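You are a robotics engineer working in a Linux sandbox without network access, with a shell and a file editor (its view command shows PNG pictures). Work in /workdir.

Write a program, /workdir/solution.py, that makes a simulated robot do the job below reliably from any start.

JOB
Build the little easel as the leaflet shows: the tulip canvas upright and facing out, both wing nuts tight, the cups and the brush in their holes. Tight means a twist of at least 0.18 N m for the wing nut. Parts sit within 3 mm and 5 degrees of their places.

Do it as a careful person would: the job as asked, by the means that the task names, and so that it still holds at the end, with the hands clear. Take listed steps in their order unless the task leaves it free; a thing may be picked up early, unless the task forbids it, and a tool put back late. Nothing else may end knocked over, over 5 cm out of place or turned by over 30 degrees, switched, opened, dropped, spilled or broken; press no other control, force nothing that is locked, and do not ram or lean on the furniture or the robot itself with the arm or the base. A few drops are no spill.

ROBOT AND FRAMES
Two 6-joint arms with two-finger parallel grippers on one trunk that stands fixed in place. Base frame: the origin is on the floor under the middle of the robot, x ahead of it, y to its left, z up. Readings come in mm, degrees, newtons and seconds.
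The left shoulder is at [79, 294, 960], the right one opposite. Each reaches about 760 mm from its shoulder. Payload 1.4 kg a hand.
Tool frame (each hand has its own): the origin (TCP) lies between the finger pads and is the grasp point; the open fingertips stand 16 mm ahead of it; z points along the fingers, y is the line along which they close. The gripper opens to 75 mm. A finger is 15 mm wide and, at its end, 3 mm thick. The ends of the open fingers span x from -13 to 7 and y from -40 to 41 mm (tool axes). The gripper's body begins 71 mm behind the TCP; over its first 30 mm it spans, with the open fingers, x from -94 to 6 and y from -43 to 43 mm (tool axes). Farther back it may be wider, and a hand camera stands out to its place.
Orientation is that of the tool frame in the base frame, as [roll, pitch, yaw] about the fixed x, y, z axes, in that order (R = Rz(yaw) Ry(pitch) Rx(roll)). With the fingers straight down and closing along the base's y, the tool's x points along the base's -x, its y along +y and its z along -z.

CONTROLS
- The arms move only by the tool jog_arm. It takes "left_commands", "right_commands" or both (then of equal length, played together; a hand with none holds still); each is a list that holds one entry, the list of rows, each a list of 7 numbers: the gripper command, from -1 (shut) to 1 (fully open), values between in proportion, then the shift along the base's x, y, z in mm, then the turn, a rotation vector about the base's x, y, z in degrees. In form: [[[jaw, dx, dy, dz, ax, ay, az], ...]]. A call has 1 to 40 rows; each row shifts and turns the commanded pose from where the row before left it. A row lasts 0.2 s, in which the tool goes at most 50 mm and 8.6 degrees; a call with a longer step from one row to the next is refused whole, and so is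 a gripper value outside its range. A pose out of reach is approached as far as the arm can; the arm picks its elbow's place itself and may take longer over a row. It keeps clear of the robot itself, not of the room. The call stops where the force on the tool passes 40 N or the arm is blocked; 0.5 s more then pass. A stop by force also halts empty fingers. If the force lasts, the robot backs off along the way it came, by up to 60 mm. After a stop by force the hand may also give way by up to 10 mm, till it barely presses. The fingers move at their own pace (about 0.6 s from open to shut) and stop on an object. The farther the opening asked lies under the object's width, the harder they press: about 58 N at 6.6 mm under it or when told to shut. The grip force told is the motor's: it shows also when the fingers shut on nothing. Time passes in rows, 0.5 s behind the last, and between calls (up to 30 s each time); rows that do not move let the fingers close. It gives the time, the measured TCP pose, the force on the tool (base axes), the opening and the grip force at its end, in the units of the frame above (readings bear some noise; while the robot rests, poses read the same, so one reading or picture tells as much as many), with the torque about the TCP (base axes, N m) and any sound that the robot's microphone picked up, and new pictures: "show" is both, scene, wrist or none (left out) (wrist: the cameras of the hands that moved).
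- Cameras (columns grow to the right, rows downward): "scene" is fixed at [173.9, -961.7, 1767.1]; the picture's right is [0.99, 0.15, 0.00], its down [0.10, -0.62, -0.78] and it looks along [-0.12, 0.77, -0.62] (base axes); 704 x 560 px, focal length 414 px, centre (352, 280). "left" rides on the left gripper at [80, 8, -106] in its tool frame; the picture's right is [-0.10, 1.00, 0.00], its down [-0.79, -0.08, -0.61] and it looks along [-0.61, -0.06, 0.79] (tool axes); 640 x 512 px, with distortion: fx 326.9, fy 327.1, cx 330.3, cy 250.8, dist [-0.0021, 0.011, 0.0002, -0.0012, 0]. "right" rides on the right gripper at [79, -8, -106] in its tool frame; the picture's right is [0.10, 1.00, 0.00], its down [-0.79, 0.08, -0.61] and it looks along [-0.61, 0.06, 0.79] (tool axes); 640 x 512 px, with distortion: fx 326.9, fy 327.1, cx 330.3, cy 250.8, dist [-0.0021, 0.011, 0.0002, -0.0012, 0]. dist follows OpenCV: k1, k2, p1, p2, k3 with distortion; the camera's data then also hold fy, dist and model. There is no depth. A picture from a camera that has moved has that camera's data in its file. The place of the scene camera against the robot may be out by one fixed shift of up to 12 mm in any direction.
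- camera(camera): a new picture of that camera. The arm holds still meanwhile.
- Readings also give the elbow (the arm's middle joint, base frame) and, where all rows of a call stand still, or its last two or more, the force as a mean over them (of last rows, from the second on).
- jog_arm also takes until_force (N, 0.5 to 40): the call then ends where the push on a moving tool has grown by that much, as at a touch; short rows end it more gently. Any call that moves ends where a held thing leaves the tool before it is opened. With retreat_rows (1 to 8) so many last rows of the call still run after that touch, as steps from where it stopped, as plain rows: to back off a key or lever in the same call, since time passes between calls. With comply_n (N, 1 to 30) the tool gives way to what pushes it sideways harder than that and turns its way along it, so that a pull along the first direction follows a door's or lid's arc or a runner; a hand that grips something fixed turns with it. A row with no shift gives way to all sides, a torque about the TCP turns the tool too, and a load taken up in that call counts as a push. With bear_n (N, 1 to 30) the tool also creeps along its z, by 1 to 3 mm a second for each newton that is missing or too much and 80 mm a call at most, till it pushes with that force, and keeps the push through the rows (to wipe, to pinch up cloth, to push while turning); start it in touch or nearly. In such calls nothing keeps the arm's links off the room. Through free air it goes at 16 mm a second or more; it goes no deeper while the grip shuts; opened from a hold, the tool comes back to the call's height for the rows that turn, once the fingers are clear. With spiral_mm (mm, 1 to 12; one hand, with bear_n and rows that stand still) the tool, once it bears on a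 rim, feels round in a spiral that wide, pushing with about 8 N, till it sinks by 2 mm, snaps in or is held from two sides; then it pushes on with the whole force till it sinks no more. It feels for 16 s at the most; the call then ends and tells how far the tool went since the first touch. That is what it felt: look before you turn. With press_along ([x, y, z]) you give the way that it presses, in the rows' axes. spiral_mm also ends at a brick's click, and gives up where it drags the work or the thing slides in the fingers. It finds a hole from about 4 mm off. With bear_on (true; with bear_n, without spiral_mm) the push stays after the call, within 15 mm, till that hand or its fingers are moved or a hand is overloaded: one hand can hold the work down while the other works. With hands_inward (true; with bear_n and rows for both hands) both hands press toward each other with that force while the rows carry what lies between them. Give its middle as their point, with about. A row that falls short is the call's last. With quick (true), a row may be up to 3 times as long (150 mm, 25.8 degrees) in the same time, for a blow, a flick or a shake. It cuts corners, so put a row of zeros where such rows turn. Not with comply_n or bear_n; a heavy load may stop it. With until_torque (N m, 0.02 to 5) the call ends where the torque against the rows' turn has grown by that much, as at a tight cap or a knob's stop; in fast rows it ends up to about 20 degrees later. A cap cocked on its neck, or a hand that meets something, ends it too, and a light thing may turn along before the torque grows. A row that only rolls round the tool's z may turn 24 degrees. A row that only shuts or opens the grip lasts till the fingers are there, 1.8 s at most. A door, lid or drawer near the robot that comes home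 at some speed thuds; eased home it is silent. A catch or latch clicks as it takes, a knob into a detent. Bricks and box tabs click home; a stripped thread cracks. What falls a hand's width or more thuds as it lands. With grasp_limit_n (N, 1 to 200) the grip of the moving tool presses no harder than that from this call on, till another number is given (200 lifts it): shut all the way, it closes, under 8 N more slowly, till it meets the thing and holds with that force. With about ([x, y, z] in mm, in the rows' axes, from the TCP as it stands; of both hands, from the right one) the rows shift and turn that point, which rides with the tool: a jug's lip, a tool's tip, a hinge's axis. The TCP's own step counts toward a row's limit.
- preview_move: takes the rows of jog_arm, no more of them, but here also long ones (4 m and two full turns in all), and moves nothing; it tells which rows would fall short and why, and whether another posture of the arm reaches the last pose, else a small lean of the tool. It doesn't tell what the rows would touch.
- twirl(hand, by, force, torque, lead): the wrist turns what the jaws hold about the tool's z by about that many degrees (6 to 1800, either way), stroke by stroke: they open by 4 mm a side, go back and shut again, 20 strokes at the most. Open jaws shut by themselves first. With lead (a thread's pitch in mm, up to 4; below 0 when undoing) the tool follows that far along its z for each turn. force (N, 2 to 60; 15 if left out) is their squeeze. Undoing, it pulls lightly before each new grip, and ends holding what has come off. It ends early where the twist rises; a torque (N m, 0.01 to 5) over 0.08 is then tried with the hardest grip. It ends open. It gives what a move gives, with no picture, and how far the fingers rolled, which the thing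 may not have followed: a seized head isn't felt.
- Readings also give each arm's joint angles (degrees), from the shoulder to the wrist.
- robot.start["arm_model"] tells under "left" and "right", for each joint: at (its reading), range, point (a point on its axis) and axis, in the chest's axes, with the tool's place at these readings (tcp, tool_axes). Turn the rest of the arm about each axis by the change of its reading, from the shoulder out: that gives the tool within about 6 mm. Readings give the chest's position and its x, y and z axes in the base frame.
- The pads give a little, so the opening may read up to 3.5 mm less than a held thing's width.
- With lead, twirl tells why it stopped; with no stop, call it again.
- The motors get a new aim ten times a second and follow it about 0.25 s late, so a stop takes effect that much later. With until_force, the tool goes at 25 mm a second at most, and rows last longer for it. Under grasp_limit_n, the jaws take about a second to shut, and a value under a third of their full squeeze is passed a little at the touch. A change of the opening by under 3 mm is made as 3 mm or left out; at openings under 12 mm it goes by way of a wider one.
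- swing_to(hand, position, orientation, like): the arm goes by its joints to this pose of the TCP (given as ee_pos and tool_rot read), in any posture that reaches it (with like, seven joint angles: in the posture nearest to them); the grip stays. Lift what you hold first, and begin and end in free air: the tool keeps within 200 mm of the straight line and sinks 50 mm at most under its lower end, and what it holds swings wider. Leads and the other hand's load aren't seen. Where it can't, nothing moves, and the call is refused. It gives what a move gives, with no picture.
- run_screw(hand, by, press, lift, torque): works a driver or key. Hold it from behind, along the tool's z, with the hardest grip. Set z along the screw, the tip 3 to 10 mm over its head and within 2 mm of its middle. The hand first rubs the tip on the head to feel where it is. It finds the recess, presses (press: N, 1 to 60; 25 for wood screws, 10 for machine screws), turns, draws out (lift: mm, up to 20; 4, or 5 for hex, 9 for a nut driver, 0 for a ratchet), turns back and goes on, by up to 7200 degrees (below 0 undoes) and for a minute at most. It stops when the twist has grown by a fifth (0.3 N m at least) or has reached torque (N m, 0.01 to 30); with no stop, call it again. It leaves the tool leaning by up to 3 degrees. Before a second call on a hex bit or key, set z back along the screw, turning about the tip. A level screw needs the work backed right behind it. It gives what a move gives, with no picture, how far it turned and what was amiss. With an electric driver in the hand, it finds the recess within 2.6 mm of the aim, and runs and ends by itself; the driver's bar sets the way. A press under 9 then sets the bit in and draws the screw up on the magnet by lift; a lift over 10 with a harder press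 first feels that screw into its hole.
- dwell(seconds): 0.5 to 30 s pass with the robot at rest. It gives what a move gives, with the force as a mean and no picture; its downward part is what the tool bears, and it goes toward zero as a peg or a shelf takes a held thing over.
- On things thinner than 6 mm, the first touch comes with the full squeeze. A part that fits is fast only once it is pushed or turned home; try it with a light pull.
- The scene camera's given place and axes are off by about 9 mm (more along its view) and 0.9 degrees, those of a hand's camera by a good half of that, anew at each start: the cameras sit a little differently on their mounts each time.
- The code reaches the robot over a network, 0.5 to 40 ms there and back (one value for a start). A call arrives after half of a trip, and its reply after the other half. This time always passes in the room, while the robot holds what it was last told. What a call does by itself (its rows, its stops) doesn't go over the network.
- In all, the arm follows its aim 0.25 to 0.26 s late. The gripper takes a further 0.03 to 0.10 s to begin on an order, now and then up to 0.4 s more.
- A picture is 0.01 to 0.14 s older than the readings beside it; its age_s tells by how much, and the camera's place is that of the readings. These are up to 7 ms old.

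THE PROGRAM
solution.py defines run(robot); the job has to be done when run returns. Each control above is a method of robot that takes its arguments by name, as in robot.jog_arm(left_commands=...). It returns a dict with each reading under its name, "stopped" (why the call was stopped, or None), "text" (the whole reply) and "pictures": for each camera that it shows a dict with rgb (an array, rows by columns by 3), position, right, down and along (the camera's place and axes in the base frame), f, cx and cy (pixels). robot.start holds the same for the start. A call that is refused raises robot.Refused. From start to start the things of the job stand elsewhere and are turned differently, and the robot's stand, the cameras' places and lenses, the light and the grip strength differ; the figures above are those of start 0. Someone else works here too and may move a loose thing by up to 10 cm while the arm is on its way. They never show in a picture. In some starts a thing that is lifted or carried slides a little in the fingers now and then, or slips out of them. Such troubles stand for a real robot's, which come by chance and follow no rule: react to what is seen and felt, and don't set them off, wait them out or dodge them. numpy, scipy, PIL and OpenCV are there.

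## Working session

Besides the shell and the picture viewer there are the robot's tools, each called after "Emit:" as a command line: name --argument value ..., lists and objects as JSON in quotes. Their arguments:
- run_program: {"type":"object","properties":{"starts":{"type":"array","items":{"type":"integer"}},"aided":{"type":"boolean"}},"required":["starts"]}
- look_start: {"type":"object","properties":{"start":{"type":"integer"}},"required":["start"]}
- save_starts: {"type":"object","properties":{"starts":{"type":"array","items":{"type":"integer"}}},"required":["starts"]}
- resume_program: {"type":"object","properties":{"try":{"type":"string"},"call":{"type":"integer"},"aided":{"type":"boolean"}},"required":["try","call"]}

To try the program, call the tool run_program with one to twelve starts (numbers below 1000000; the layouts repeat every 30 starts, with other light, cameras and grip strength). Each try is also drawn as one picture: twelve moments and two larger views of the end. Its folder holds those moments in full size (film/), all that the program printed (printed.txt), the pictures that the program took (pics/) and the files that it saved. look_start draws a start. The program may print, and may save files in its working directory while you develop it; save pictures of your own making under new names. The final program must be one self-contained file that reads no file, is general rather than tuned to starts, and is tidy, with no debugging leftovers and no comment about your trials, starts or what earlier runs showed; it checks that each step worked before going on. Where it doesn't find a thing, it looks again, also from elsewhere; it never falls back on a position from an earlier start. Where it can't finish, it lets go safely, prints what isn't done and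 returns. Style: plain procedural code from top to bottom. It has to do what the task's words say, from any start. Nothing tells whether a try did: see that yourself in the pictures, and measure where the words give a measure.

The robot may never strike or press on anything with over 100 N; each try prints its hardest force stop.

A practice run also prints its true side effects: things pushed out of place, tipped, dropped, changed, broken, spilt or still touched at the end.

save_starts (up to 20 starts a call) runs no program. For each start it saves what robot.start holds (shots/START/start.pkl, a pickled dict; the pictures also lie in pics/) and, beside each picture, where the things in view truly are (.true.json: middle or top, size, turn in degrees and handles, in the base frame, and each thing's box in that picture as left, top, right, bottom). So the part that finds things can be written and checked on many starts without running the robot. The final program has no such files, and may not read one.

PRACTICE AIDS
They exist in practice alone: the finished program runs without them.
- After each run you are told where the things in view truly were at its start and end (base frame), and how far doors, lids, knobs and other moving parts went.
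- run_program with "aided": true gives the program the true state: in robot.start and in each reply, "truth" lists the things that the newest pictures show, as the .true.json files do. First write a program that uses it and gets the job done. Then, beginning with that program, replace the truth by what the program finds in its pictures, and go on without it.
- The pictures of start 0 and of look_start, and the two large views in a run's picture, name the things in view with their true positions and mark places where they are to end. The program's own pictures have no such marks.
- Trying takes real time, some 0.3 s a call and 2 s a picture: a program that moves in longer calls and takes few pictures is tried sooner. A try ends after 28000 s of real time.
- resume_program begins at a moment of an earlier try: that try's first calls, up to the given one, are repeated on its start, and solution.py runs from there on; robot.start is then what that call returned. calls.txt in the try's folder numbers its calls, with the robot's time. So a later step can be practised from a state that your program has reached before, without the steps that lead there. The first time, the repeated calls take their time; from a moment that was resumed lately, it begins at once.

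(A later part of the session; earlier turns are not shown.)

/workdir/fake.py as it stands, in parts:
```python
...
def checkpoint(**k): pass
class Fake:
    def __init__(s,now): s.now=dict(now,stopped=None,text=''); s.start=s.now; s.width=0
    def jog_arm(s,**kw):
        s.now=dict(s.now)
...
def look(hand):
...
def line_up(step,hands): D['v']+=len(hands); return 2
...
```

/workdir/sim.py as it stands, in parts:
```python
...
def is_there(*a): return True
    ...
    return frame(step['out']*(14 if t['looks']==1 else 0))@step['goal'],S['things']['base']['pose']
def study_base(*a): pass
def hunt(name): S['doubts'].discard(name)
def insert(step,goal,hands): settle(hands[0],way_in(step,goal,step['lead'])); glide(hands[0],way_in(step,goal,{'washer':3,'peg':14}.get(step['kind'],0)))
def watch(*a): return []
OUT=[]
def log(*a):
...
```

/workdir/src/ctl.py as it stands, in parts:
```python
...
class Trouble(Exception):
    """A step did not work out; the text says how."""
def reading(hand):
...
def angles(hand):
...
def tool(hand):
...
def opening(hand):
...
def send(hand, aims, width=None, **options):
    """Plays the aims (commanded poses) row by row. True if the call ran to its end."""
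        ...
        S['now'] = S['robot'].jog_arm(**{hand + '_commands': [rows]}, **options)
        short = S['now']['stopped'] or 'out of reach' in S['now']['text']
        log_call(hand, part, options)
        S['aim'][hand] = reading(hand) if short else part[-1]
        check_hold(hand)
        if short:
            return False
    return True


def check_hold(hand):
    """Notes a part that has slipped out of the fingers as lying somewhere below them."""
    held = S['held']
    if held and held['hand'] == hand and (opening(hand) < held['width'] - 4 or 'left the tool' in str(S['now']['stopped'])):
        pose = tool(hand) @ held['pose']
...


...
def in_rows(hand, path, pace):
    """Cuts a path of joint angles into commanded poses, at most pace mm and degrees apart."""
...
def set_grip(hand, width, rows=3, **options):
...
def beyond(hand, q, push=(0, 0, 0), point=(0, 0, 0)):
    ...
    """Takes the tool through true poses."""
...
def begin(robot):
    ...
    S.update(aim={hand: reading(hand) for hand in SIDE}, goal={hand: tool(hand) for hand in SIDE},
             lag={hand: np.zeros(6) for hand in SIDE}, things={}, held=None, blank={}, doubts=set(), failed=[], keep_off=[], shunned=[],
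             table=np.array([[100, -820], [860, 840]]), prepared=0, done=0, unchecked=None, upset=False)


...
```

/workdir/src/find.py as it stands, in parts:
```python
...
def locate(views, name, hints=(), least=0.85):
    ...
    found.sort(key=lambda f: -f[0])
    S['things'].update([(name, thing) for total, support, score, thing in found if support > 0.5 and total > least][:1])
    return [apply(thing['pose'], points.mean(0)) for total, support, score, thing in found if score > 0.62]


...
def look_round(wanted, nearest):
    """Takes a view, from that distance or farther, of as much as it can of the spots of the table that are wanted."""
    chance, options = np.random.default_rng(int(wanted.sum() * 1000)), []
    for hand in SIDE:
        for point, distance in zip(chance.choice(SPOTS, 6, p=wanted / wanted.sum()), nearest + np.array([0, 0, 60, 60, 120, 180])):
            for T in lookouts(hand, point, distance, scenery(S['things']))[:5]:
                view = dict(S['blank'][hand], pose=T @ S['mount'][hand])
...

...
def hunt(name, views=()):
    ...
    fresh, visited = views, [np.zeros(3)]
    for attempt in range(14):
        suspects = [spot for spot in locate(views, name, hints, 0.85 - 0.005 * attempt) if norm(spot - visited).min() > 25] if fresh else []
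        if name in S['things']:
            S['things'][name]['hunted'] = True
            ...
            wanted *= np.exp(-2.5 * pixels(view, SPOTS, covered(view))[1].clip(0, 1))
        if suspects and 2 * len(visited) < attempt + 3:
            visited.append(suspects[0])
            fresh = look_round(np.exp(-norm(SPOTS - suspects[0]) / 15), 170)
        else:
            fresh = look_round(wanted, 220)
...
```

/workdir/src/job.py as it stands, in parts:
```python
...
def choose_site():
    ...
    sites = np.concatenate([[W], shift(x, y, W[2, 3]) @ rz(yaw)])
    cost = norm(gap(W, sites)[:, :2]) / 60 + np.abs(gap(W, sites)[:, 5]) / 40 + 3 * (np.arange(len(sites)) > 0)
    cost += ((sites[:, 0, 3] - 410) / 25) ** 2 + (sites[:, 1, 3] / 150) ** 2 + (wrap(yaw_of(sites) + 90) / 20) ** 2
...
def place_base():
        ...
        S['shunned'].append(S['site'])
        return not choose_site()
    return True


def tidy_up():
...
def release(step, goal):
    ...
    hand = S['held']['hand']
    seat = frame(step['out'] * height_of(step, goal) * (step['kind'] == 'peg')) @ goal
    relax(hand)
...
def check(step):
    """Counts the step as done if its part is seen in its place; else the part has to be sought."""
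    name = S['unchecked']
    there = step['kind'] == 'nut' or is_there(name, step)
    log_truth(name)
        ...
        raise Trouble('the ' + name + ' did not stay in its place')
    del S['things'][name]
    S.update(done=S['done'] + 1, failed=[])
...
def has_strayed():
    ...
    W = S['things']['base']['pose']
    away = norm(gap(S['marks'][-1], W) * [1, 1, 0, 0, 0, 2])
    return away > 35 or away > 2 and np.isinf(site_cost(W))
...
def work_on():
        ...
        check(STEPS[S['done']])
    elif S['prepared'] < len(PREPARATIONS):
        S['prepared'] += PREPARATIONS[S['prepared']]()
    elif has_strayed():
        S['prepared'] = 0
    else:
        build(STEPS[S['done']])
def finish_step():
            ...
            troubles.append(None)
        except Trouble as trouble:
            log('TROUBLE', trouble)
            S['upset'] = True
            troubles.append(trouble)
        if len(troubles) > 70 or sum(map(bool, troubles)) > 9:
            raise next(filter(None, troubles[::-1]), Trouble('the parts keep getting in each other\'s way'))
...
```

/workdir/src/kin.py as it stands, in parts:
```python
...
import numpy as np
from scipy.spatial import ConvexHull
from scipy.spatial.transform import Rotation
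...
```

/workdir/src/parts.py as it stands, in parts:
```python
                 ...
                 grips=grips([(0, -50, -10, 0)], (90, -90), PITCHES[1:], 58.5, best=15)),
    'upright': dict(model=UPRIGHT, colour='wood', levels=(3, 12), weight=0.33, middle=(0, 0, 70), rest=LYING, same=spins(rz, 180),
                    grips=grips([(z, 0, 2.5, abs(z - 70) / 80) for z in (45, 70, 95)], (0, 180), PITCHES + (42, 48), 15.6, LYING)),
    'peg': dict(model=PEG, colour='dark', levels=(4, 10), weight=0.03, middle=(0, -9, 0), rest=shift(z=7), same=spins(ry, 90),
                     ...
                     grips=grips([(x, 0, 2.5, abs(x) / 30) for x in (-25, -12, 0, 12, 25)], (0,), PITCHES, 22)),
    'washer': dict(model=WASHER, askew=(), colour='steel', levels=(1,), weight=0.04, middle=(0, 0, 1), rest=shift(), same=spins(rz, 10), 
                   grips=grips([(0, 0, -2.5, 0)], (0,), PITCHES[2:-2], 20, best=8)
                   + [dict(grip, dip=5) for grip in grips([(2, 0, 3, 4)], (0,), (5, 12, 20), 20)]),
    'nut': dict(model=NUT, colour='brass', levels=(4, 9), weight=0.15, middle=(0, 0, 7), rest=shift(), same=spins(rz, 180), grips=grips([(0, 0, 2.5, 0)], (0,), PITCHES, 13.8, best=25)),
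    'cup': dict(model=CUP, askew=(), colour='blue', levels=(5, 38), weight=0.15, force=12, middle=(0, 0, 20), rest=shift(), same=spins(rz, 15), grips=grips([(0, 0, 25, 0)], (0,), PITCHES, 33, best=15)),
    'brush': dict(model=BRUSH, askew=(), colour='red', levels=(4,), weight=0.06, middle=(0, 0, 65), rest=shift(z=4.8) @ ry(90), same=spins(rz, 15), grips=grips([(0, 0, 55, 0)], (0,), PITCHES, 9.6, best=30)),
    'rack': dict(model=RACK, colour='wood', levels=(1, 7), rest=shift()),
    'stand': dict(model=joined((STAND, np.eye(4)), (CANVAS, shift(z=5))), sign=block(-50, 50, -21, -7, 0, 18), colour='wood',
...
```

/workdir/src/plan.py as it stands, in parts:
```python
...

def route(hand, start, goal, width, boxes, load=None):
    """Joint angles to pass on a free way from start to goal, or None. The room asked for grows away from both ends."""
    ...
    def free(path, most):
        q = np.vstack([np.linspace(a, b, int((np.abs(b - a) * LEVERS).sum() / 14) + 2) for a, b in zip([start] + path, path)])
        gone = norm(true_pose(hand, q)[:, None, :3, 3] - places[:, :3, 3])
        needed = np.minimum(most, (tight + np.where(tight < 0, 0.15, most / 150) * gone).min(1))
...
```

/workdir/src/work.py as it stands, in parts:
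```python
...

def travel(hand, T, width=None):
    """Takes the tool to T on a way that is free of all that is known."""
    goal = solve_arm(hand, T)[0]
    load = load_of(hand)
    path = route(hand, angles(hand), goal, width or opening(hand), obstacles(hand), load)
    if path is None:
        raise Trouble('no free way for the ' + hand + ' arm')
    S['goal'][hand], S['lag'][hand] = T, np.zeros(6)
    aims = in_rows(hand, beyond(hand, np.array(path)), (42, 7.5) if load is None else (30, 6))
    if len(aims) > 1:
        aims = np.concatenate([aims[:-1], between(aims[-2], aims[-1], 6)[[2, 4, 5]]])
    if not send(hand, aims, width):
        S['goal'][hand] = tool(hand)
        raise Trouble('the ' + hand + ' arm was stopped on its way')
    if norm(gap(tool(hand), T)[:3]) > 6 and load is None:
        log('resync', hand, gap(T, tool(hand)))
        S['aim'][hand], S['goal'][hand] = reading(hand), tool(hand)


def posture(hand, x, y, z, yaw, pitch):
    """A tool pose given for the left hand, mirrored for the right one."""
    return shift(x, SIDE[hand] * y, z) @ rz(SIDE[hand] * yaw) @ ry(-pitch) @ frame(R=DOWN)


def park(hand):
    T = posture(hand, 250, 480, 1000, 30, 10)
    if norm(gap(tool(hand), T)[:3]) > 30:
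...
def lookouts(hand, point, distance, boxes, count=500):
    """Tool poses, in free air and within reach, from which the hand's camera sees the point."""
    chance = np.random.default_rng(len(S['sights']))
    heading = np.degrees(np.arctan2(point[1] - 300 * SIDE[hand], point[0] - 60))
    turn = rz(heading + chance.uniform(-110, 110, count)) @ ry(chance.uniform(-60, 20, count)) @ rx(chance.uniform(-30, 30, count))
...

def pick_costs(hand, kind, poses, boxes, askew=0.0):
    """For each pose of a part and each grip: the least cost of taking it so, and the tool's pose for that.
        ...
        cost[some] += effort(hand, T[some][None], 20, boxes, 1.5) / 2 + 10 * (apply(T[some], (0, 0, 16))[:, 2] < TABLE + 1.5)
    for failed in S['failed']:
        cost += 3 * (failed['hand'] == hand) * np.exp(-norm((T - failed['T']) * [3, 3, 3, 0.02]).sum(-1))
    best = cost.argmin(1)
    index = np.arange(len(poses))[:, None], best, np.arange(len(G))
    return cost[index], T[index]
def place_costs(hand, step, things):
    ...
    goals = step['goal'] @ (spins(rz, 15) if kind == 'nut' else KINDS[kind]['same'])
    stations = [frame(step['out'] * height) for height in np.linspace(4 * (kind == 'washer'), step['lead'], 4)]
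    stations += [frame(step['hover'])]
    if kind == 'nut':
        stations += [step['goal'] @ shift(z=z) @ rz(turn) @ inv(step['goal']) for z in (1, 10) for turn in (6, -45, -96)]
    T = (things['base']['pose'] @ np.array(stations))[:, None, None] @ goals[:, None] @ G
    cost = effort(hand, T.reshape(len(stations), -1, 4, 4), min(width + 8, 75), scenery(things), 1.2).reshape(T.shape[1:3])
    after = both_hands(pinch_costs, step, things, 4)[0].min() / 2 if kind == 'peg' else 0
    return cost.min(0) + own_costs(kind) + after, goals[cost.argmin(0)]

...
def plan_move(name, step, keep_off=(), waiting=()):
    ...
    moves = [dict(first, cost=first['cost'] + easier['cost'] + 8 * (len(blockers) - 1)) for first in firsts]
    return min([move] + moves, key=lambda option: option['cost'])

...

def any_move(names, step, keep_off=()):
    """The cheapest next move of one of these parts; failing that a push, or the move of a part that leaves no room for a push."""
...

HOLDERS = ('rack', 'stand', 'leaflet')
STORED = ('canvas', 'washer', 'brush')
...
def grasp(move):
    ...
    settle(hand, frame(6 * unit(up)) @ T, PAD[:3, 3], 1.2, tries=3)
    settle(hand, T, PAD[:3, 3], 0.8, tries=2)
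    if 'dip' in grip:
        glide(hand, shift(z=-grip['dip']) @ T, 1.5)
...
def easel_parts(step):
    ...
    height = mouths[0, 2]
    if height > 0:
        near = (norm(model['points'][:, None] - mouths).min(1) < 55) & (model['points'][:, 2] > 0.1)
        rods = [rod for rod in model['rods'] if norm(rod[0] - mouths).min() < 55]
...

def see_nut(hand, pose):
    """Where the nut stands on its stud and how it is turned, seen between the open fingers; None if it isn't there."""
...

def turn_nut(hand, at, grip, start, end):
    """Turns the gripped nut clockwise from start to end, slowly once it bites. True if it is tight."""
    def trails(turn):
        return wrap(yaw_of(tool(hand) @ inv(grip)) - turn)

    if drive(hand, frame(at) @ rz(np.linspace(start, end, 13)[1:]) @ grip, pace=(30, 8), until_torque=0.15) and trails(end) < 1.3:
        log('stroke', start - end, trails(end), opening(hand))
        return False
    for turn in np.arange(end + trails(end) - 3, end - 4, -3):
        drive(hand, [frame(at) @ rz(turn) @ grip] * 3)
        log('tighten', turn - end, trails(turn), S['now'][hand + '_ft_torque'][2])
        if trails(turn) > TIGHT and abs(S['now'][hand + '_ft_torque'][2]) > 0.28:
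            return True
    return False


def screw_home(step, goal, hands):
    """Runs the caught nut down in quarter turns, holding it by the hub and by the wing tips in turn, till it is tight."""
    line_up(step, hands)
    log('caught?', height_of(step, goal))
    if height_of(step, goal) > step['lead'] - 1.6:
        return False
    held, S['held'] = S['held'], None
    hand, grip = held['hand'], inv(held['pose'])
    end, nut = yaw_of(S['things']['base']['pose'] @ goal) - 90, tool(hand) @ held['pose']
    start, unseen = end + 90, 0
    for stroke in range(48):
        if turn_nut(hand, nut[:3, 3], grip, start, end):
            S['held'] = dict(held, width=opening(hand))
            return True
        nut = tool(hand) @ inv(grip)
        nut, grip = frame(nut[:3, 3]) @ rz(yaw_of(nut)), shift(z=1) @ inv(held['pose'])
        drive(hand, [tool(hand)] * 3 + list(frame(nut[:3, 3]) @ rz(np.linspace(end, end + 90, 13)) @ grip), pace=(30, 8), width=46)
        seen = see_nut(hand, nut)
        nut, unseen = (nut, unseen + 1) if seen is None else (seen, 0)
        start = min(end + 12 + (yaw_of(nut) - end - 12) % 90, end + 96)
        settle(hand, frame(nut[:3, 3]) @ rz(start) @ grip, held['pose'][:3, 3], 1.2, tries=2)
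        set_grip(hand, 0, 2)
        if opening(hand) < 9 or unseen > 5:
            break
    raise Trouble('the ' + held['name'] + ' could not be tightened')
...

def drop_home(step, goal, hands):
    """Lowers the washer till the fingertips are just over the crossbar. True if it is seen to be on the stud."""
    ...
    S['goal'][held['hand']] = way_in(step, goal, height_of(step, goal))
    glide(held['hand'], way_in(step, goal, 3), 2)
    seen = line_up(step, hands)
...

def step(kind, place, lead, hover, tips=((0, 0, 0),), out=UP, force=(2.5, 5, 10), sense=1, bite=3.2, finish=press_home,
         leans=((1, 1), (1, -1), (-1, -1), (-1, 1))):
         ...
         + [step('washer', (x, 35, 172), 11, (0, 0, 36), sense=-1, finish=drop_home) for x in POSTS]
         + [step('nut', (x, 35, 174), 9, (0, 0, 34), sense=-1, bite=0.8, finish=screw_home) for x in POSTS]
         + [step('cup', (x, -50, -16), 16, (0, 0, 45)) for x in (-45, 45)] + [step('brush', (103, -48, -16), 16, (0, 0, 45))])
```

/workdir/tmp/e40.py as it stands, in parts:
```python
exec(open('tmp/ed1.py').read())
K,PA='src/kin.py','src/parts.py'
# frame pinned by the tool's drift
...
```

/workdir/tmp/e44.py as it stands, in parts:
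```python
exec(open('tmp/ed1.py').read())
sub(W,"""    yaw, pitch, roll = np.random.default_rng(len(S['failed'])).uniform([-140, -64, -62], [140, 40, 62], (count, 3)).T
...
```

```bash
cd /workdir && cp -r src src_bak3 && cat > tmp/e41.py <<'E'
exec(open('tmp/ed1.py').read())
# --- anchoring
sub(C,"""        S['aim'][hand] = reading(hand) if short else part[-1]
        check_hold(hand)
        if short:
            return False
    return True
""","""        S['aim'][hand] = part[-1]
        if short:
            anchor(hand)
        check_hold(hand, stopped)
        if short:
            return False
    return True


def anchor(hand):
    \"\"\"Commands the arm to where it stands, since a call that falls short leaves its commanded pose unknown.\"\"\"
    now, q = S['now'], angles(hand)
    S['aim'][hand] = reading(hand)
    S['adrift'].add(hand)
    if np.minimum(q - Q_LOW, Q_HIGH - q).min() > 2.5 and q[2] > 10:
        with contextlib.suppress(S['robot'].Refused):
            log_swing(hand)
            S['now'] = S['robot'].swing_to(hand=hand, position=now[hand + '_ee_pos'], orientation=now[hand + '_tool_rot'],
                                           like=now[hand + '_joint angles'])
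            log('anchored', hand, S['now']['stopped'], gap(S['aim'][hand], reading(hand)))
            S['adrift'] -= set() if S['now']['stopped'] else {hand}
""")
sub(C,"""        short = S['now']['stopped'] or 'out of reach' in S['now']['text']
""","""        stopped = S['now']['stopped'] or ''
        short = stopped or 'out of reach' in S['now']['text']
""")
sub(C,"def check_hold(hand):","def check_hold(hand, stopped):")
sub(C,"'left the tool' in str(S['now']['stopped'])","'left the tool' in stopped")
sub(C,"""keep_off=[], shunned=[],
""","""keep_off=[], shunned=[],
             adrift=set(), chance=np.random.default_rng(0),
""")
open('src/devlog.py','a').write("def log_swing(hand): D['n']+=1\n")
# --- travel
cut(W,"def travel(hand","def posture(","""def travel(hand, T, width=None):
    \"\"\"Takes the tool to T on a way that is free of all that is known, the slower the less room there is.\"\"\"
    if hand in S['adrift']:
        anchor(hand)
    load, start = load_of(hand), angles(hand)
    around = max(width or 0, opening(hand)) if load is None else opening(hand), obstacles(hand), load
    path = route(hand, start, solve_arm(hand, T)[0], width or opening(hand), *around[1:])
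    if path is None:
        raise Trouble('no free way for the ' + hand + ' arm')
    q = finely([start] + path, 7)
    rows = np.cumsum(1 / np.clip(minimum_filter1d(clearance(hand, q, *around), 13) / 4, 2.5, 10)).astype(int)
    S['goal'][hand], S['lag'][hand] = T, np.zeros(6)
    aims = in_rows(hand, beyond(hand, q[np.diff(rows, append=-1) != 0]), (42, 7.5) if load is None else (30, 6))
    if len(aims) > 1:
        aims = np.concatenate([aims[:-1], between(aims[-2], aims[-1], 6)[[2, 4, 5]]])
    if not send(hand, aims, width) or hand not in S['adrift'] and norm(gap(tool(hand), T)[:3]) > 16:
        log('stopped off', gap(T, tool(hand)))
        anchor(hand)
        S['goal'][hand] = tool(hand)
        raise Trouble('the ' + hand + ' arm was stopped on its way')
    if hand in S['adrift']:
        anchor(hand)
        S['goal'][hand] = tool(hand)


""")
sub(W,"""    load, start = load_of(hand), angles(hand)
    around = max(width or 0, opening(hand)) if load is None else opening(hand), obstacles(hand), load
    path = route(hand, start, solve_arm(hand, T)[0], width or opening(hand), *around[1:])
""","""    load, start, boxes = load_of(hand), angles(hand), obstacles(hand)
    path = route(hand, start, solve_arm(hand, T)[0], width or opening(hand), boxes, load)
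""")
sub(W,"""    rows = np.cumsum(1 / np.clip(minimum_filter1d(clearance(hand, q, *around), 13) / 4, 2.5, 10)).astype(int)
""","""    free = minimum_filter1d(clearance(hand, q, width or opening(hand), boxes, load), 13)
    rows = np.cumsum(1 / np.clip(free / 4, 2.5, 10)).astype(int)
""")
sub(P,"""def route(hand, start""","""def finely(path, step):
    \"\"\"The path of joint angles cut up so that no point of the arm goes more than about step mm at a time.\"\"\"
    return np.vstack([np.linspace(a, b, int(np.abs(b - a) @ LEVERS / step) + 2) for a, b in zip(path, path[1:])])


def route(hand, start""")
sub(P,"""        q = np.vstack([np.linspace(a, b, int((np.abs(b - a) * LEVERS).sum() / 14) + 2) for a, b in zip([start] + path, path)])
""","""        q = finely([start] + path, 14)
""")
sub('src/kin.py',"from scipy.spatial import ConvexHull","from scipy.ndimage import minimum_filter1d\nfrom scipy.spatial import ConvexHull")
# --- hunting
sub(W,"""    chance = np.random.default_rng(len(S['sights']))
    heading""","""    chance = S['chance']
    heading""")
sub(F,"""    chance, options = np.random.default_rng(int(wanted.sum() * 1000)), []
""","""    options = []
""")
sub(F,"zip(chance.choice(SPOTS","zip(S['chance'].choice(SPOTS")
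sub(F,"lookouts(hand, point, distance, scenery(S['things']))[:5]","lookouts(hand, point, distance, scenery(S['things']) + S['keep_off'])[:5]")
sub(F,"if support > 0.5 and total > least]","if support > least - 0.35 and total > least]")
sub(F,"""        suspects = [spot for spot in locate(views, name, hints, 0.85 - 0.005 * attempt) if norm(spot - visited).min() > 25] if fresh else []
""","""        suspects = locate(views, name, hints, 0.85 - 0.011 * attempt) if fresh else []
""")
sub(F,"""        if suspects and 2 * len(visited) < attempt + 3:
            visited.append(suspects[0])
            fresh = look_round(np.exp(-norm(SPOTS - suspects[0]) / 15), 170)
""","""        if suspects and 2 * len(visited) < attempt + 3:
            visited.append(min(suspects, key=lambda spot: (norm(spot - visited) < 25).sum()))
            fresh = look_round(np.exp(-norm(SPOTS - visited[-1]) / 15), 170)
""")
sub(F,"for attempt in range(14):","for attempt in range(16):")
# --- grips
sub('src/parts.py',"""grips=grips([(0, 0, -2.5, 0)], (0,), PITCHES[2:-2], 20, best=8)
""","""grips=grips([(0, 0, -3, 0)], (0,), (-16, -8, 0), 20, best=8) + grips([(0, 0, -4.5, 0)], (0,), (10, 20, 30, 38), 20, best=8)
""")
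sub('src/parts.py',"grips=grips([(0, 0, 2.5, 0)], (0,), PITCHES, 13.8, best=25))","\n                grips=grips([(0, 0, 1.5, 0)], (0,), PITCHES, 13.8, best=25))")
sub('src/parts.py',"same=spins(rz, 180), \n","same=spins(rz, 180),\n")
sub('src/parts.py',"same=spins(rz, 10), \n","same=spins(rz, 10),\n")
sub('src/parts.py',"same=spins(rz, 15), grips=grips([(0, 0, 25, 0)]","same=spins(rz, 15),\n                grips=grips([(0, 0, 25, 0)]")
sub('src/parts.py',"same=spins(rz, 15), grips=grips([(0, 0, 55, 0)]","\n                  same=spins(rz, 15), grips=grips([(0, 0, 55, 0)]")
sub('src/parts.py',"ry(90), \n","ry(90),\n")
sub(W,"    settle(hand, T, PAD[:3, 3], 0.8, tries=2)\n","    settle(hand, T, PAD[:3, 3], 0.8, tries=3)\n")
# --- costs
sub(W,"""    for failed in S['failed']:
        cost += 3 * (failed['hand'] == hand) * np.exp(-norm((T - failed['T']) * [3, 3, 3, 0.02]).sum(-1))
    best = cost.argmin(1)
""","""    cost += distrust(hand, T)
    best = cost.argmin(1)
""")
sub(W,"""def pick_costs(""","""def distrust(hand, T):
    \"\"\"The extra cost of tool poses like those that have failed in this step.\"\"\"
    return sum(3 * np.exp(-norm((T - move['T']) * [3, 3, 3, 0.02]).sum(-1)) for move in S['failed'] if move['hand'] == hand)


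def pick_costs(""")
sub(W,"""    if kind == 'nut':
        stations += [step['goal'] @ shift(z=z) @ rz(turn) @ inv(step['goal']) for z in (1, 10) for turn in (6, -45, -96)]
""","")
sub(W,"""    after = both_hands(pinch_costs, step, things, 4)[0].min() / 2 if kind == 'peg' else 0
""","""    after = both_hands(pinch_costs if kind == 'peg' else wrench_costs, step, things, 4)[0].min() / 2 if kind in ('peg', 'nut') else 0
""")
sub(W,"np.linspace(4 * (kind == 'washer'), step['lead'], 4)]","np.linspace(5 * (kind in ('washer', 'nut')), step['lead'], 4)]")
sub(W,"    return min([move] + moves, key=lambda option: option['cost'])","    return min(moves + [move], key=lambda option: option['cost'])")
cut(W,"def any_move(","HOLDERS = (","""def make_room(name, keep_off):
    \"\"\"The move of a neighbour that leaves no room for a push, or None.\"\"\"
    points = apply(S['things'][name]['pose'], S['things'][name]['model']['points'])
    keep_off = list(keep_off) + [(np.eye(4), points.min(0) - 130, points.max(0) + 130)]
    moves = (next_move(other, None, without(other), keep_off) for distance, other in neighbours(points, name) if distance < 130)
    return next((move for move in moves if np.isfinite(move['cost'])), None)


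def any_move(names, step, keep_off=()):
    \"\"\"The cheapest next move of one of these parts; failing that, a push for a part that is hard to grip where it lies.\"\"\"
    move = min((plan_move(name, step, keep_off) for name in names), key=lambda move: move['cost'])
    for name in dict.fromkeys([*names, move['name']]) if move['cost'] > 40 else ():
        kind, pose = S['things'][name]['kind'], S['things'][name]['pose']
        take = both_hands(pick_costs, kind, pose[None], scenery(without(name)))[0] + own_costs(kind)
        if kind not in STORED + ('cup',) and take.min() > 8:
            first = plan_push(name) or np.isinf(move['cost']) and make_room(name, keep_off)
            if first:
                return first
    return move


""")
sub(W,"""    if height > 0:
        near =""","""    if height <= 0:
        model = S['things']['base']['model']
    else:
        near =""")
# --- nuts
old=open(W).read(); see=old[old.index('def see_nut('):old.index('def turn_nut(')]
cut(W,"def see_nut(","def drop_home(","""def caught(step, goal, hands):
    \"\"\"True if the nut is seen to have sunk far enough onto its stud for the thread to hold it.\"\"\"
    line_up(step, hands)
    log('caught?', height_of(step, goal))
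    return height_of(step, goal) < step['lead'] - 2.6


""")
sub(W,"finish=screw_home","finish=caught")
sub(W,"def step(kind, place","""# ---------------------------------------------------------------- tightening a wing nut

def wrench_costs(hand, step, things, least=2):
    \"\"\"The least cost of giving a nut on its stud a quarter turn; the grip, and the yaw at which that turn ends.\"\"\"
    goals, G = things['base']['pose'] @ step['goal'] @ spins(rz, 15), grip_poses('nut')
    stations = np.array([shift(z=z) @ rz(turn) for z in (3, 9) for turn in (-8, 20, 45, 70, 96)] + [shift(z=35) @ rz(90)])
    T = goals[:, None] @ stations[:, None, None] @ G
    others = boxes_of(block(-22, 22, -22, 22, 0, 24), things['base']['pose'] @ shift(-2 * step['goal'][0, 3]) @ step['goal'])
    cost = effort(hand, T.reshape(len(T), -1, 4, 4), 46, scenery(things) + others, least).reshape(T.shape[1:3])
    cost += own_costs('nut') + distrust(hand, T[0])
    turn, grip = np.unravel_index(cost.argmin(), cost.shape)
    return cost.min(), G[grip], yaw_of(goals[turn])


"""+see+"""def turn_nut(hand, at, grip, start, end):
    \"\"\"Turns the gripped nut clockwise from start to end, slowly once it bites. True if it is tight.

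    It is tight when the soft wrist trails its command by 1.9 degrees, about 0.3 N m, and the torque reading agrees.
    \"\"\"
    def trails(turn):
        return wrap(yaw_of(tool(hand) @ inv(grip)) - turn)

    if drive(hand, frame(at) @ rz(np.linspace(start, end, 13)[1:]) @ grip, pace=(30, 8), until_torque=0.15) and trails(end) < 1.3:
        log('stroke', start - end, trails(end), opening(hand))
        return False
    for turn in np.arange(end + trails(end) - 3, end - 7, -3):
        if not drive(hand, [frame(at) @ rz(turn) @ grip] * 3):
            break
        log('tighten', turn - end, trails(turn), S['now'][hand + '_ft_torque'][2])
        if trails(turn) > 1.9 and abs(S['now'][hand + '_ft_torque'][2]) > 0.28:
            return True
    return False


def screw_down(name, step):
    \"\"\"Runs the nut down in quarter turns, held by its hub and by its wing tips in turn, till it is tight. False if it isn't on the stud.\"\"\"
    thing, W = S['things'][name], S['things']['base']['pose']
    costs, grips, ends = both_hands(wrench_costs, step, without(name))
    log('wrench', costs, ends)
    if np.isinf(costs.min()):
        raise Trouble('there is no room to turn the ' + name)
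    hand, grip, end = list(SIDE)[costs.argmin()], grips[costs.argmin()], ends[costs.argmin()]
    nut, misses, tight = W @ thing['seat'], 0, False
    S['failed'].append(dict(hand=hand, T=frame(nut[:3, 3]) @ rz(end - 8) @ grip))
    park(OTHER[hand])
    travel(hand, frame(nut[:3, 3] + 25 * UP) @ rz(end + 90) @ grip, 46)
    for stroke in range(48):
        seen = see_nut(hand, nut)
        nut = nut if seen is None else seen
        at, start = nut[:3, 3], min(end + 12 + (yaw_of(nut) - end - 12) % 90, end + 96)
        settle(hand, frame(at) @ rz(start) @ grip, inv(grip)[:3, 3], 1.2, tries=2)
        set_grip(hand, 0, 2)
        misses = misses + 1 if opening(hand) < 9 else 0
        tight = not misses and turn_nut(hand, at, grip, start, end)
        turn = wrap(start - yaw_of(tool(hand) @ inv(grip)))
        nut = nut @ rz(-turn)
        thing.update(pose=nut, seat=inv(W) @ nut, turned=thing.get('turned', 0) + turn)
        drive(hand, [tool(hand)] * (4 if tight else 1))
        back = frame(at) @ rz(np.linspace(start - turn, end + 90, 13 * (not tight))) @ grip
        drive(hand, [S['goal'][hand]] * 3 + list(back), pace=(30, 8), width=46)
        if tight or misses > 2:
            break
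    retreat(hand)
    log('screwed', tight, thing['turned'], misses)
    if misses and seen is None:
        return False
    if not tight or thing['turned'] < 1200:
        raise Trouble('the ' + name + ' could not be tightened')
    return True


def step(kind, place""")
sub(W,"""        drive(hand, [tool(hand)] * (4 if tight else 1))
        back = frame(at) @ rz(np.linspace(start - turn, end + 90, 13 * (not tight))) @ grip
        drive(hand, [S['goal'][hand]] * 3 + list(back), pace=(30, 8), width=46)
""","""        if tight:
            relax(hand)
        back = frame(at) @ rz(np.linspace(start - turn, end + 90, 13 * (not tight))) @ grip
        drive(hand, [tool(hand)] * 3 + list(back), pace=(30, 8), width=46)
""")
sub(W,"def step(kind, place","# ---------------------------------------------------------------- the leaflet's steps\n\ndef step(kind, place")
sub(W,"glide(held['hand'], way_in(step, goal, 3), 2)","glide(held['hand'], way_in(step, goal, 4), 2)")
# --- job
sub(J,"(step['kind'] == 'peg')) @ goal","(step['kind'] in ('peg', 'nut'))) @ goal")
cut(J,"    name = S['unchecked']\n","    del S['things'][name]","""    name, before = S['unchecked'], S['things']['base']['pose']
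    there = screw_down(name, step) if step['kind'] == 'nut' else is_there(name, step)
    log_truth(name)
    if there and step['kind'] == 'peg' and not pinch_home(name, step):
        raise Trouble('the ' + name + ' would not go home')
    if not there:
        hunt('base')
        if norm(gap(before, S['things']['base']['pose'])) > 7:
            raise Trouble('the easel has been moved')
    S['unchecked'] = None
    if not there:
        S['doubts'].add(name)
        raise Trouble('the ' + name + ' did not stay in its place')
""")
sub(J,"away = norm(gap(S['marks'][-1], W) *","away = norm(gap(S['home'], W) *")
sub(J,"""        return not choose_site()
    return True
""","""        return not choose_site()
    S['home'] = S['things']['base']['pose']
    return True
""")
sub(J,"""    elif S['prepared'] < len(PREPARATIONS):
        S['prepared'] += PREPARATIONS[S['prepared']]()
    elif has_strayed():
        S['prepared'] = 0
""","""    elif S['prepared'] > 1 and has_strayed():
        S['prepared'] = 0
    elif S['prepared'] < len(PREPARATIONS):
        S['prepared'] += PREPARATIONS[S['prepared']]()
""")
sub(J,"+ 3 * (np.arange(len(sites)) > 0)","+ (3 + S['done']) * (np.arange(len(sites)) > 0)")
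sub(J,"""        except Trouble as trouble:
            log('TROUBLE', trouble)
            S['upset'] = True
            troubles.append(trouble)
""","""        except (Trouble, S['robot'].Refused, ValueError) as trouble:
            log('TROUBLE', trouble, '' if isinstance(trouble, Trouble) else __import__('traceback').format_exc())
            S['upset'] = True
            troubles.append(Trouble(trouble))
""")
sub('fake.py',"class Fake:\n","class Fake:\n    class Refused(Exception): pass\n")
sub('sim.py',"def study_base(*a): pass\n","def study_base(*a): pass\ndef screw_down(name,step):\n    c=both_hands(wrench_costs,step,without(name))[0]; OUT.append('wrench%.0f/%.0f'%tuple(c)); assert np.isfinite(c.min()); return True\n")
open('src/dev3.py','w').write('''

LIMIT = 15
def run(robot):
    import glob
    t = robot.start['time']; found = []
    for d in sorted(glob.glob('/workdir/runs/0*')):
        if os.path.exists(d + '/calls.txt') and int(d.split('/')[-1][:3]) >= 40:
            for line in open(d + '/calls.txt'):
                w = line.split()
                if w and w[0].isdigit() and abs(float(w[1]) - t) < 0.06 and os.path.exists(d + '/state_%s.pk' % w[0]): found.append((int(w[0]), d))
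    n, d = max(found)
    restore(robot, d + '/state_%d.pk' % n); log('resumed', d, n)
    if 'adrift' not in S: S.update(adrift={'left', 'right'}, chance=np.random.default_rng(0), home=S['marks'][-1])
    try:
        while S['done'] < LIMIT: finish_step()
        print('done', S['done'])
    except Trouble as trouble: print('stopped', trouble)
    for hand in SIDE: park(hand); look(hand)
    log_truth(); log_end()
''')
E
python tmp/e41.py && ./build.sh find.py job.py dev3.py && export OMP_NUM_THREADS=1 && (python sim.py 12,0 & python sim.py 5,23; wait); for s in 23 18 5 0; do grep -n "FIT\|MOVE" runs/040_start$s/log.txt | grep -m3 "washer\|nut" | cut -d: -f2 | cut -c1-40 | tr '\n' ' '; echo; done
```

```text
TWICE run
12 (array([405.,  36.]), -90) slide mv(peg 2 r 15 a-16) uprL1 uprL2 pegR4 pinch3/inf mv(crossbar r 18) mv(peg 1 r 12) pegR5 pinchinf/3 ledR4 canL2 claL2 croR2 wasR5 wasR5 nutL4 wrench1/2 nutR4 wrench1/1 cupL1 cupR2 bruR1 38s
5 (array([392.,  95.]), -110) slide mv(nut 2 l 6) uprL2 mv(upright 2 l 6 DRAG[-1. 60.]) mv(upright 2 l 7) uprL2 mv(peg 1 l 8) pegL4 pinch3/inf mv(ledge r 17) mv(peg 2 r 10) pegR4 pinchinf/3 ledR3 canL2 claL3 mv(crossbar r 6) croR2 wasL5 wasR5 nutL2 wrench1/inf nutL3 wrench1/1 cupR1 cupL2 bruR1 72s
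23 (array([390.,  19.]), -90) uprL1 uprL2 pegL4 pinch3/inf mv(peg 2 l 9) pegL4 pinchinf/3 mv(ledge r 8) ledR4 canL1 claL2 croL2 wasR5 wasR5 nutL2 wrench1/1 nutL2 wrench1/1 cupR1 cupR1 bruR1 21s
0 (array([435.,  -4.]), -80) slide mv(peg 2 r 16 a-16) uprL1 uprL1 pegR5 pinch3/inf mv(ledge r 18) mv(peg 1 l 9) pegR4 pinchinf/3 ledR4 mv(canvas l 13 a3) canL1 claL3 croL3 wasR5 wasR5 nutL2 wrench1/2 mv(nut 1 r 7 DRAG[-27. -32.]) mv(nut 1 r 12 a16) nutR2 wrench2/1 cupR1 cupL2 bruR1 70s
[368] === FIT washer 2 right 3.74 [381] === FIT washer 1 right 4.91 [411] === FIT washer 2 right 7.94 
[481] === FIT washer 2 right 3.49 [526] === FIT washer 1 right 4.32 [555] === FIT nut 2 right 2.29 
[454] === FIT washer 2 left 4.13 [461] === FIT washer 2 left 4.51 [489] === FIT washer 1 right 4.17 
[424] === FIT washer 2 right 4.17 [437] === FIT washer 1 right 5.36 [475] === FIT washer 2 right 8.36 
```

Emit:
resume_program --try "040_start23" --call 368 --aided true

```text
start 23: the program ran to its end; ended at 1820 s after 650 calls; force stops 0; side effects: none; picture: runs/042_start23/film.png
truly, at the start (base frame, mm): easel base middle [390.0, 20.0, 753.0], turned -90.0 degrees; canvas ledge middle [403.0, -341.0, 753.0], turned 91.0 degrees; tulip canvas middle [475.0, 260.0, 790.0], turned -90.0 degrees; canvas clamp middle [387.0, 348.0, 746.0], turned -85.0 degrees; easel crossbar middle [265.0, -240.0, 746.0], turned -97.0 degrees; red paintbrush middle [465.0, -180.0, 809.0], turned -90.0 degrees; easel upright middle [299.0, 295.0, 748.0], turned 89.0 degrees; ledge peg middle [402.0, 195.0, 747.0], turned -142.0 degrees; dipper cup middle [520.0, -79.0, 761.0], turned 22.0 degrees; dipper cup middle [274.0, -393.0, 761.0], turned 113.0 degrees; wing nut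 middle [280.0, 19.0, 748.0], turned -83.0 degrees; leaflet middle [664.0, 32.0, 873.0], turned -92.0 degrees
truly, at the end (base frame, mm): easel base middle [392.0, 19.0, 753.0], turned -89.0 degrees; canvas ledge middle [416.0, 19.0, 808.0], turned -89.0 degrees; tulip canvas middle [408.0, 21.0, 853.0], turned -89.0 degrees; canvas clamp middle [411.0, 19.0, 904.0], turned -89.0 degrees; easel crossbar middle [427.0, 19.0, 932.0], turned -88.0 degrees; red paintbrush middle [341.0, -86.0, 811.0], turned -30.0 degrees; dipper cup middle [341.0, 64.0, 767.0], turned -28.0 degrees; dipper cup middle [342.0, -27.0, 767.0], turned -156.0 degrees
done 15
calls 1018 cpu 18
```

```bash
cd /workdir && python lg.py 042_start23 "" | cut -c1-150; grep TRUTH runs/042_start23/log.txt | tail -16 | cut -c1-120; ls runs/042_start23/film
```

```text
[368] resumed /workdir/runs/040_start23 368
[368] === FIT washer 2 right 4.42
[369] anchored left None [-0.2  0.   0.2  0.   0.   0. ]
[371] anchored right None [ 0.1 -0.3  0.   0.   0.  -0.1]
[379] gripped washer 2 17.2 58.1 [-0.12 -0.09  0.61]
[392] entered? -8.44
[395] home? True [ 0.41 -4.42  5.7 ] 1.0
[400] placed washer 2 right 0.78 94 0.8 [ 0.47 -0.08  0.23] 0.11
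[400] === FIT washer 1 right 4.21
[408] gripped washer 1 18.8 58.2 [-0.15  0.49 -0.25]
[421] entered? -9.96
[424] home? True [0.46 0.59 2.02] 1.0
[429] placed washer 1 right 0.88 99 0.76 [-0.61  0.07  0.88] 0.37
[429] === FIT nut 1 left 2.15
[437] gripped nut 1 12.5 58.2 [-0.8  -0.17  1.01]
[448] entered? -3.38
[450] caught? 5.57
[454] wrench [1.04 1.31] [-74.91   0.09]
   (24 strokes, 0 tighten, 0 reach; last: [583] stroke 90.52 0.68 29.0)
[590] anchored left None [-0.2 -0.2 -0.1  0.   0.  -0.1]
   (0 strokes, 15 tighten, 0 reach; last: [605] tighten -5.08 0.79 0.13)
[612] anchored left None [0.  0.1 0.1 0.  0.  0. ]
   (0 strokes, 2 tighten, 0 reach; last: [614] tighten 89.39 2.25 0.45)
[618] screwed True 2233.46 0
[618] === FIT nut 2 right 2.19
[629] gripped nut 2 12.5 58.3 [ 0.48 -0.26  0.13]
[642] entered? -3.84
[644] caught? 5.52
[648] wrench [1.25 1.02] [-89.91   0.09]
   (25 strokes, 0 tighten, 0 reach; last: [788] stroke 90.97 0.9 29.0)
[794] anchored right None [ 0.  -0.2  0.   0.   0.  -0.1]
   (0 strokes, 15 tighten, 0 reach; last: [809] tighten -4.35 1.63 0.33)
[816] anchored right None [ 0.2 -0.2  0.   0.  -0.  -0.1]
   (0 strokes, 9 tighten, 0 reach; last: [825] tighten -6.68 1.4 0.29)
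[832] anchored right None [-0.1 -0.1  0.1  0.   0.  -0.1]
   (0 strokes, 24 tighten, 0 reach; last: [856] tighten -4.31 1.66 0.25)
[862] anchored right None [ 0.   -0.1  -0.1  -0.07 -0.02 -0.07]
   (0 strokes, 7 tighten, 0 reach; last: [869] tighten -4.99 0.23 0.09)
[876] anchored right None [-0.4   0.1   0.1   0.04  0.06  0.07]
   (0 strokes, 14 tighten, 0 reach; last: [890] tighten 10.81 2.18 0.33)
[894] screwed True 2429.19 0
[894] === FIT cup 2 right 1.35
[902] gripped cup 2 32.3 10.1 [-0.22  0.2  -0.63]
[908] easel moved [ 1.78 -3.61  0.37]
[913] !! right None ["right hand out of reach, approached as far as the arm can: row 2 (row 2: the arm would meet the robot's body
[917] !! right None ["right hand out of reach, approached as far as the arm can: row 1 (row 1: the arm would meet the robot's body
[918] anchored right None [ 0.  -0.2 -0.2  0.   0.   0. ]
[918] entered? 8.96
[923] !! right None ["right hand out of reach, approached as far as the arm can: row 2 (row 2: the arm would meet the robot's body
[924] anchored right None [ 0.7  -0.3   0.4   0.08 -0.   -0.03]
[925] !! right None ["right hand out of reach, approached as far as the arm can: row 1 (row 1: the arm would meet the robot's body
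[926] anchored right None [ 0.2 -0.2  0.   0.   0.   0. ]
[927] !! right None ["right hand out of reach, approached as far as the arm can: row 1 (row 1: the arm would meet the robot's body
[928] anchored right None [ 0.3 -0.2  0.2  0.   0.   0. ]
[929] !! right None ["right hand out of reach, approached as far as the arm can: row 1 (row 1: the arm would meet the robot's body
[930] anchored right None [-0.1  0.   0.   0.   0.   0. ]
[930] entered? 6.72
[931] !! right None ["right hand out of reach, approached as far as the arm can: row 1 (row 1: the arm would meet the robot's body
[932] anchored right None [0. 0. 0. 0. 0. 0.]
[933] !! right None ["right hand out of reach, approached as far as the arm can: row 1 (row 1: the arm would meet the robot's body
[934] anchored right None [0. 0. 0. 0. 0. 0.]
[935] !! right None ["right hand out of reach, approached as far as the arm can: row 1 (row 1: the arm would meet the robot's body
[936] anchored right None [0. 0. 0. 0. 0. 0.]
[939] !! right None ["right hand out of reach, approached as far as the arm can: row 1 (row 1: the arm would meet the robot's body
[940] anchored right None [0. 0. 0. 0. 0. 0.]
[941] !! right None ["right hand out of reach, approached as far as the arm can: row 2 (row 2: the arm would meet the robot's body
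[942] anchored right None [-0.1  0.3  0.5  0.   0.   0. ]
[944] entered? -13.4
[945] home? -2.89 [-0.29 -0.02 -2.89]
[946] pushed 2.5 -2.99 [-0.36 -0.2  -2.99] [-2.63  4.73 -0.06] [0.2, -0.4, 4.7]
[952] easel moved [-0.83  2.59  0.13]
[952] placed cup 2 right 0.98 75 0.74 [-0.85 -1.43 -2.75] 3.16
[953] placed cup 2 left 0.88 119 0.56 [ 0.62 -0.25  2.76] 2.82
[953] === FIT cup 1 right 1.39
[955] !! right None ['right hand out of reach, approached as far as the arm can: row 14 (row 14: joint 4 at its end (1 is at the s
[956] anchored right None [ 2.3   4.7  -6.9   0.26 -0.22  0.03]
[956] stopped off [ 78.05 559.12  99.2   -5.11 -32.65  27.75]
[957] anchored right None [-0.1   1.1  -0.2   0.08 -0.11  0.14]
[957] TROUBLE the right arm was stopped on its way 
[958] === FIT cup 1 right 1.43
[968] gripped cup 1 32.3 12.3 [ 0.03  0.68 -0.81]
[979] entered? -5.74
[980] home? 0.54 [-1.01  0.73  0.54]
[981] pushed 2.5 -2.53 [-2.24  0.28 -2.53] [-0.06  0.87 -0.  ] [-0.5, -1.7, -0.3]
[987] placed cup 1 right 0.96 115 0.96 [ 0.76  0.38 -2.34] 1.27
[987] === FIT brush right 0.79
[995] gripped brush 8.9 57.6 [ 1.34 -0.66  1.02]
[1004] easel moved [ 0.82 -2.51 -0.18]
[1006] entered? -4.88
[1007] home? -1.64 [-1.31  0.41 -1.64]
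[1008] pushed 2.5 -2.07 [-1.84  0.48 -2.07] [-0.03  0.69  0.2 ] [-0.9, 0.5, 3.4]
[1014] placed brush right 0.94 58 0.82 [ 0.63  0.1  -1.38] 1.35
[1018] END 15 1820.4 18.01
[429]   TRUTH washer [-56.  35. 173.] yaw 114.0 tilt 0 [938.0, 940.0]
[618]   TRUTH wing nut [-55.  35. 182.] yaw -162.0 tilt 0 [940.0, 956.0]
[894]   TRUTH wing nut [-55.  34. 182.] yaw -160.0 tilt 0 [940.0, 956.0]
[894]   TRUTH wing nut [ 54.  34. 182.] yaw -74.0 tilt 0 [940.0, 956.0]
[953]   TRUTH dipper cup [-45.88 -50.21   1.  ] yaw 61.0 tilt 0 [746.0, 788.0]
[987]   TRUTH dipper cup [-45.88 -50.21   1.  ] yaw 61.0 tilt 0 [746.0, 788.0]
[987]   TRUTH dipper cup [ 45.12 -50.8    1.  ] yaw -67.0 tilt 0 [746.0, 788.0]
[1014]   TRUTH red paintbrush [104.09 -52.82  45.  ] yaw 59.0 tilt 4 [746.0, 876.0]
[1018]   TRUTH easel base [  0.  -0. -13.] yaw 0.0 tilt 0 [740.0, 766.0]
[1018]   TRUTH canvas ledge [ 0.42 24.   42.  ] yaw 0.0 tilt 1 [794.0, 821.0]
[1018]   TRUTH tulip canvas [-1.72 16.03 87.  ] yaw 0.0 tilt 1 [808.0, 898.0]
[1018]   TRUTH canvas clamp [  0.33  19.   138.  ] yaw 0.0 tilt 1 [898.0, 911.0]
[1018]   TRUTH easel crossbar [  0.61  34.99 166.  ] yaw 1.0 tilt 0 [926.0, 938.0]
[1018]   TRUTH red paintbrush [104.09 -52.82  45.  ] yaw 59.0 tilt 4 [746.0, 876.0]
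[1018]   TRUTH easel upright [55.6  34.03 82.  ] yaw -179.0 tilt 0 [748.0, 949.0]
[1018]   TRUTH dipper cup [-45.88 -50.21   1.  ] yaw 61.0 tilt 0 [746.0, 788.0]
00_0s.png
01_40s.png
02_111s.png
03_192s.png
04_272s.png
05_413s.png
06_599s.png
07_829s.png
08_1084s.png
09_1340s.png
10_1566s.png
11_1820s.png
```

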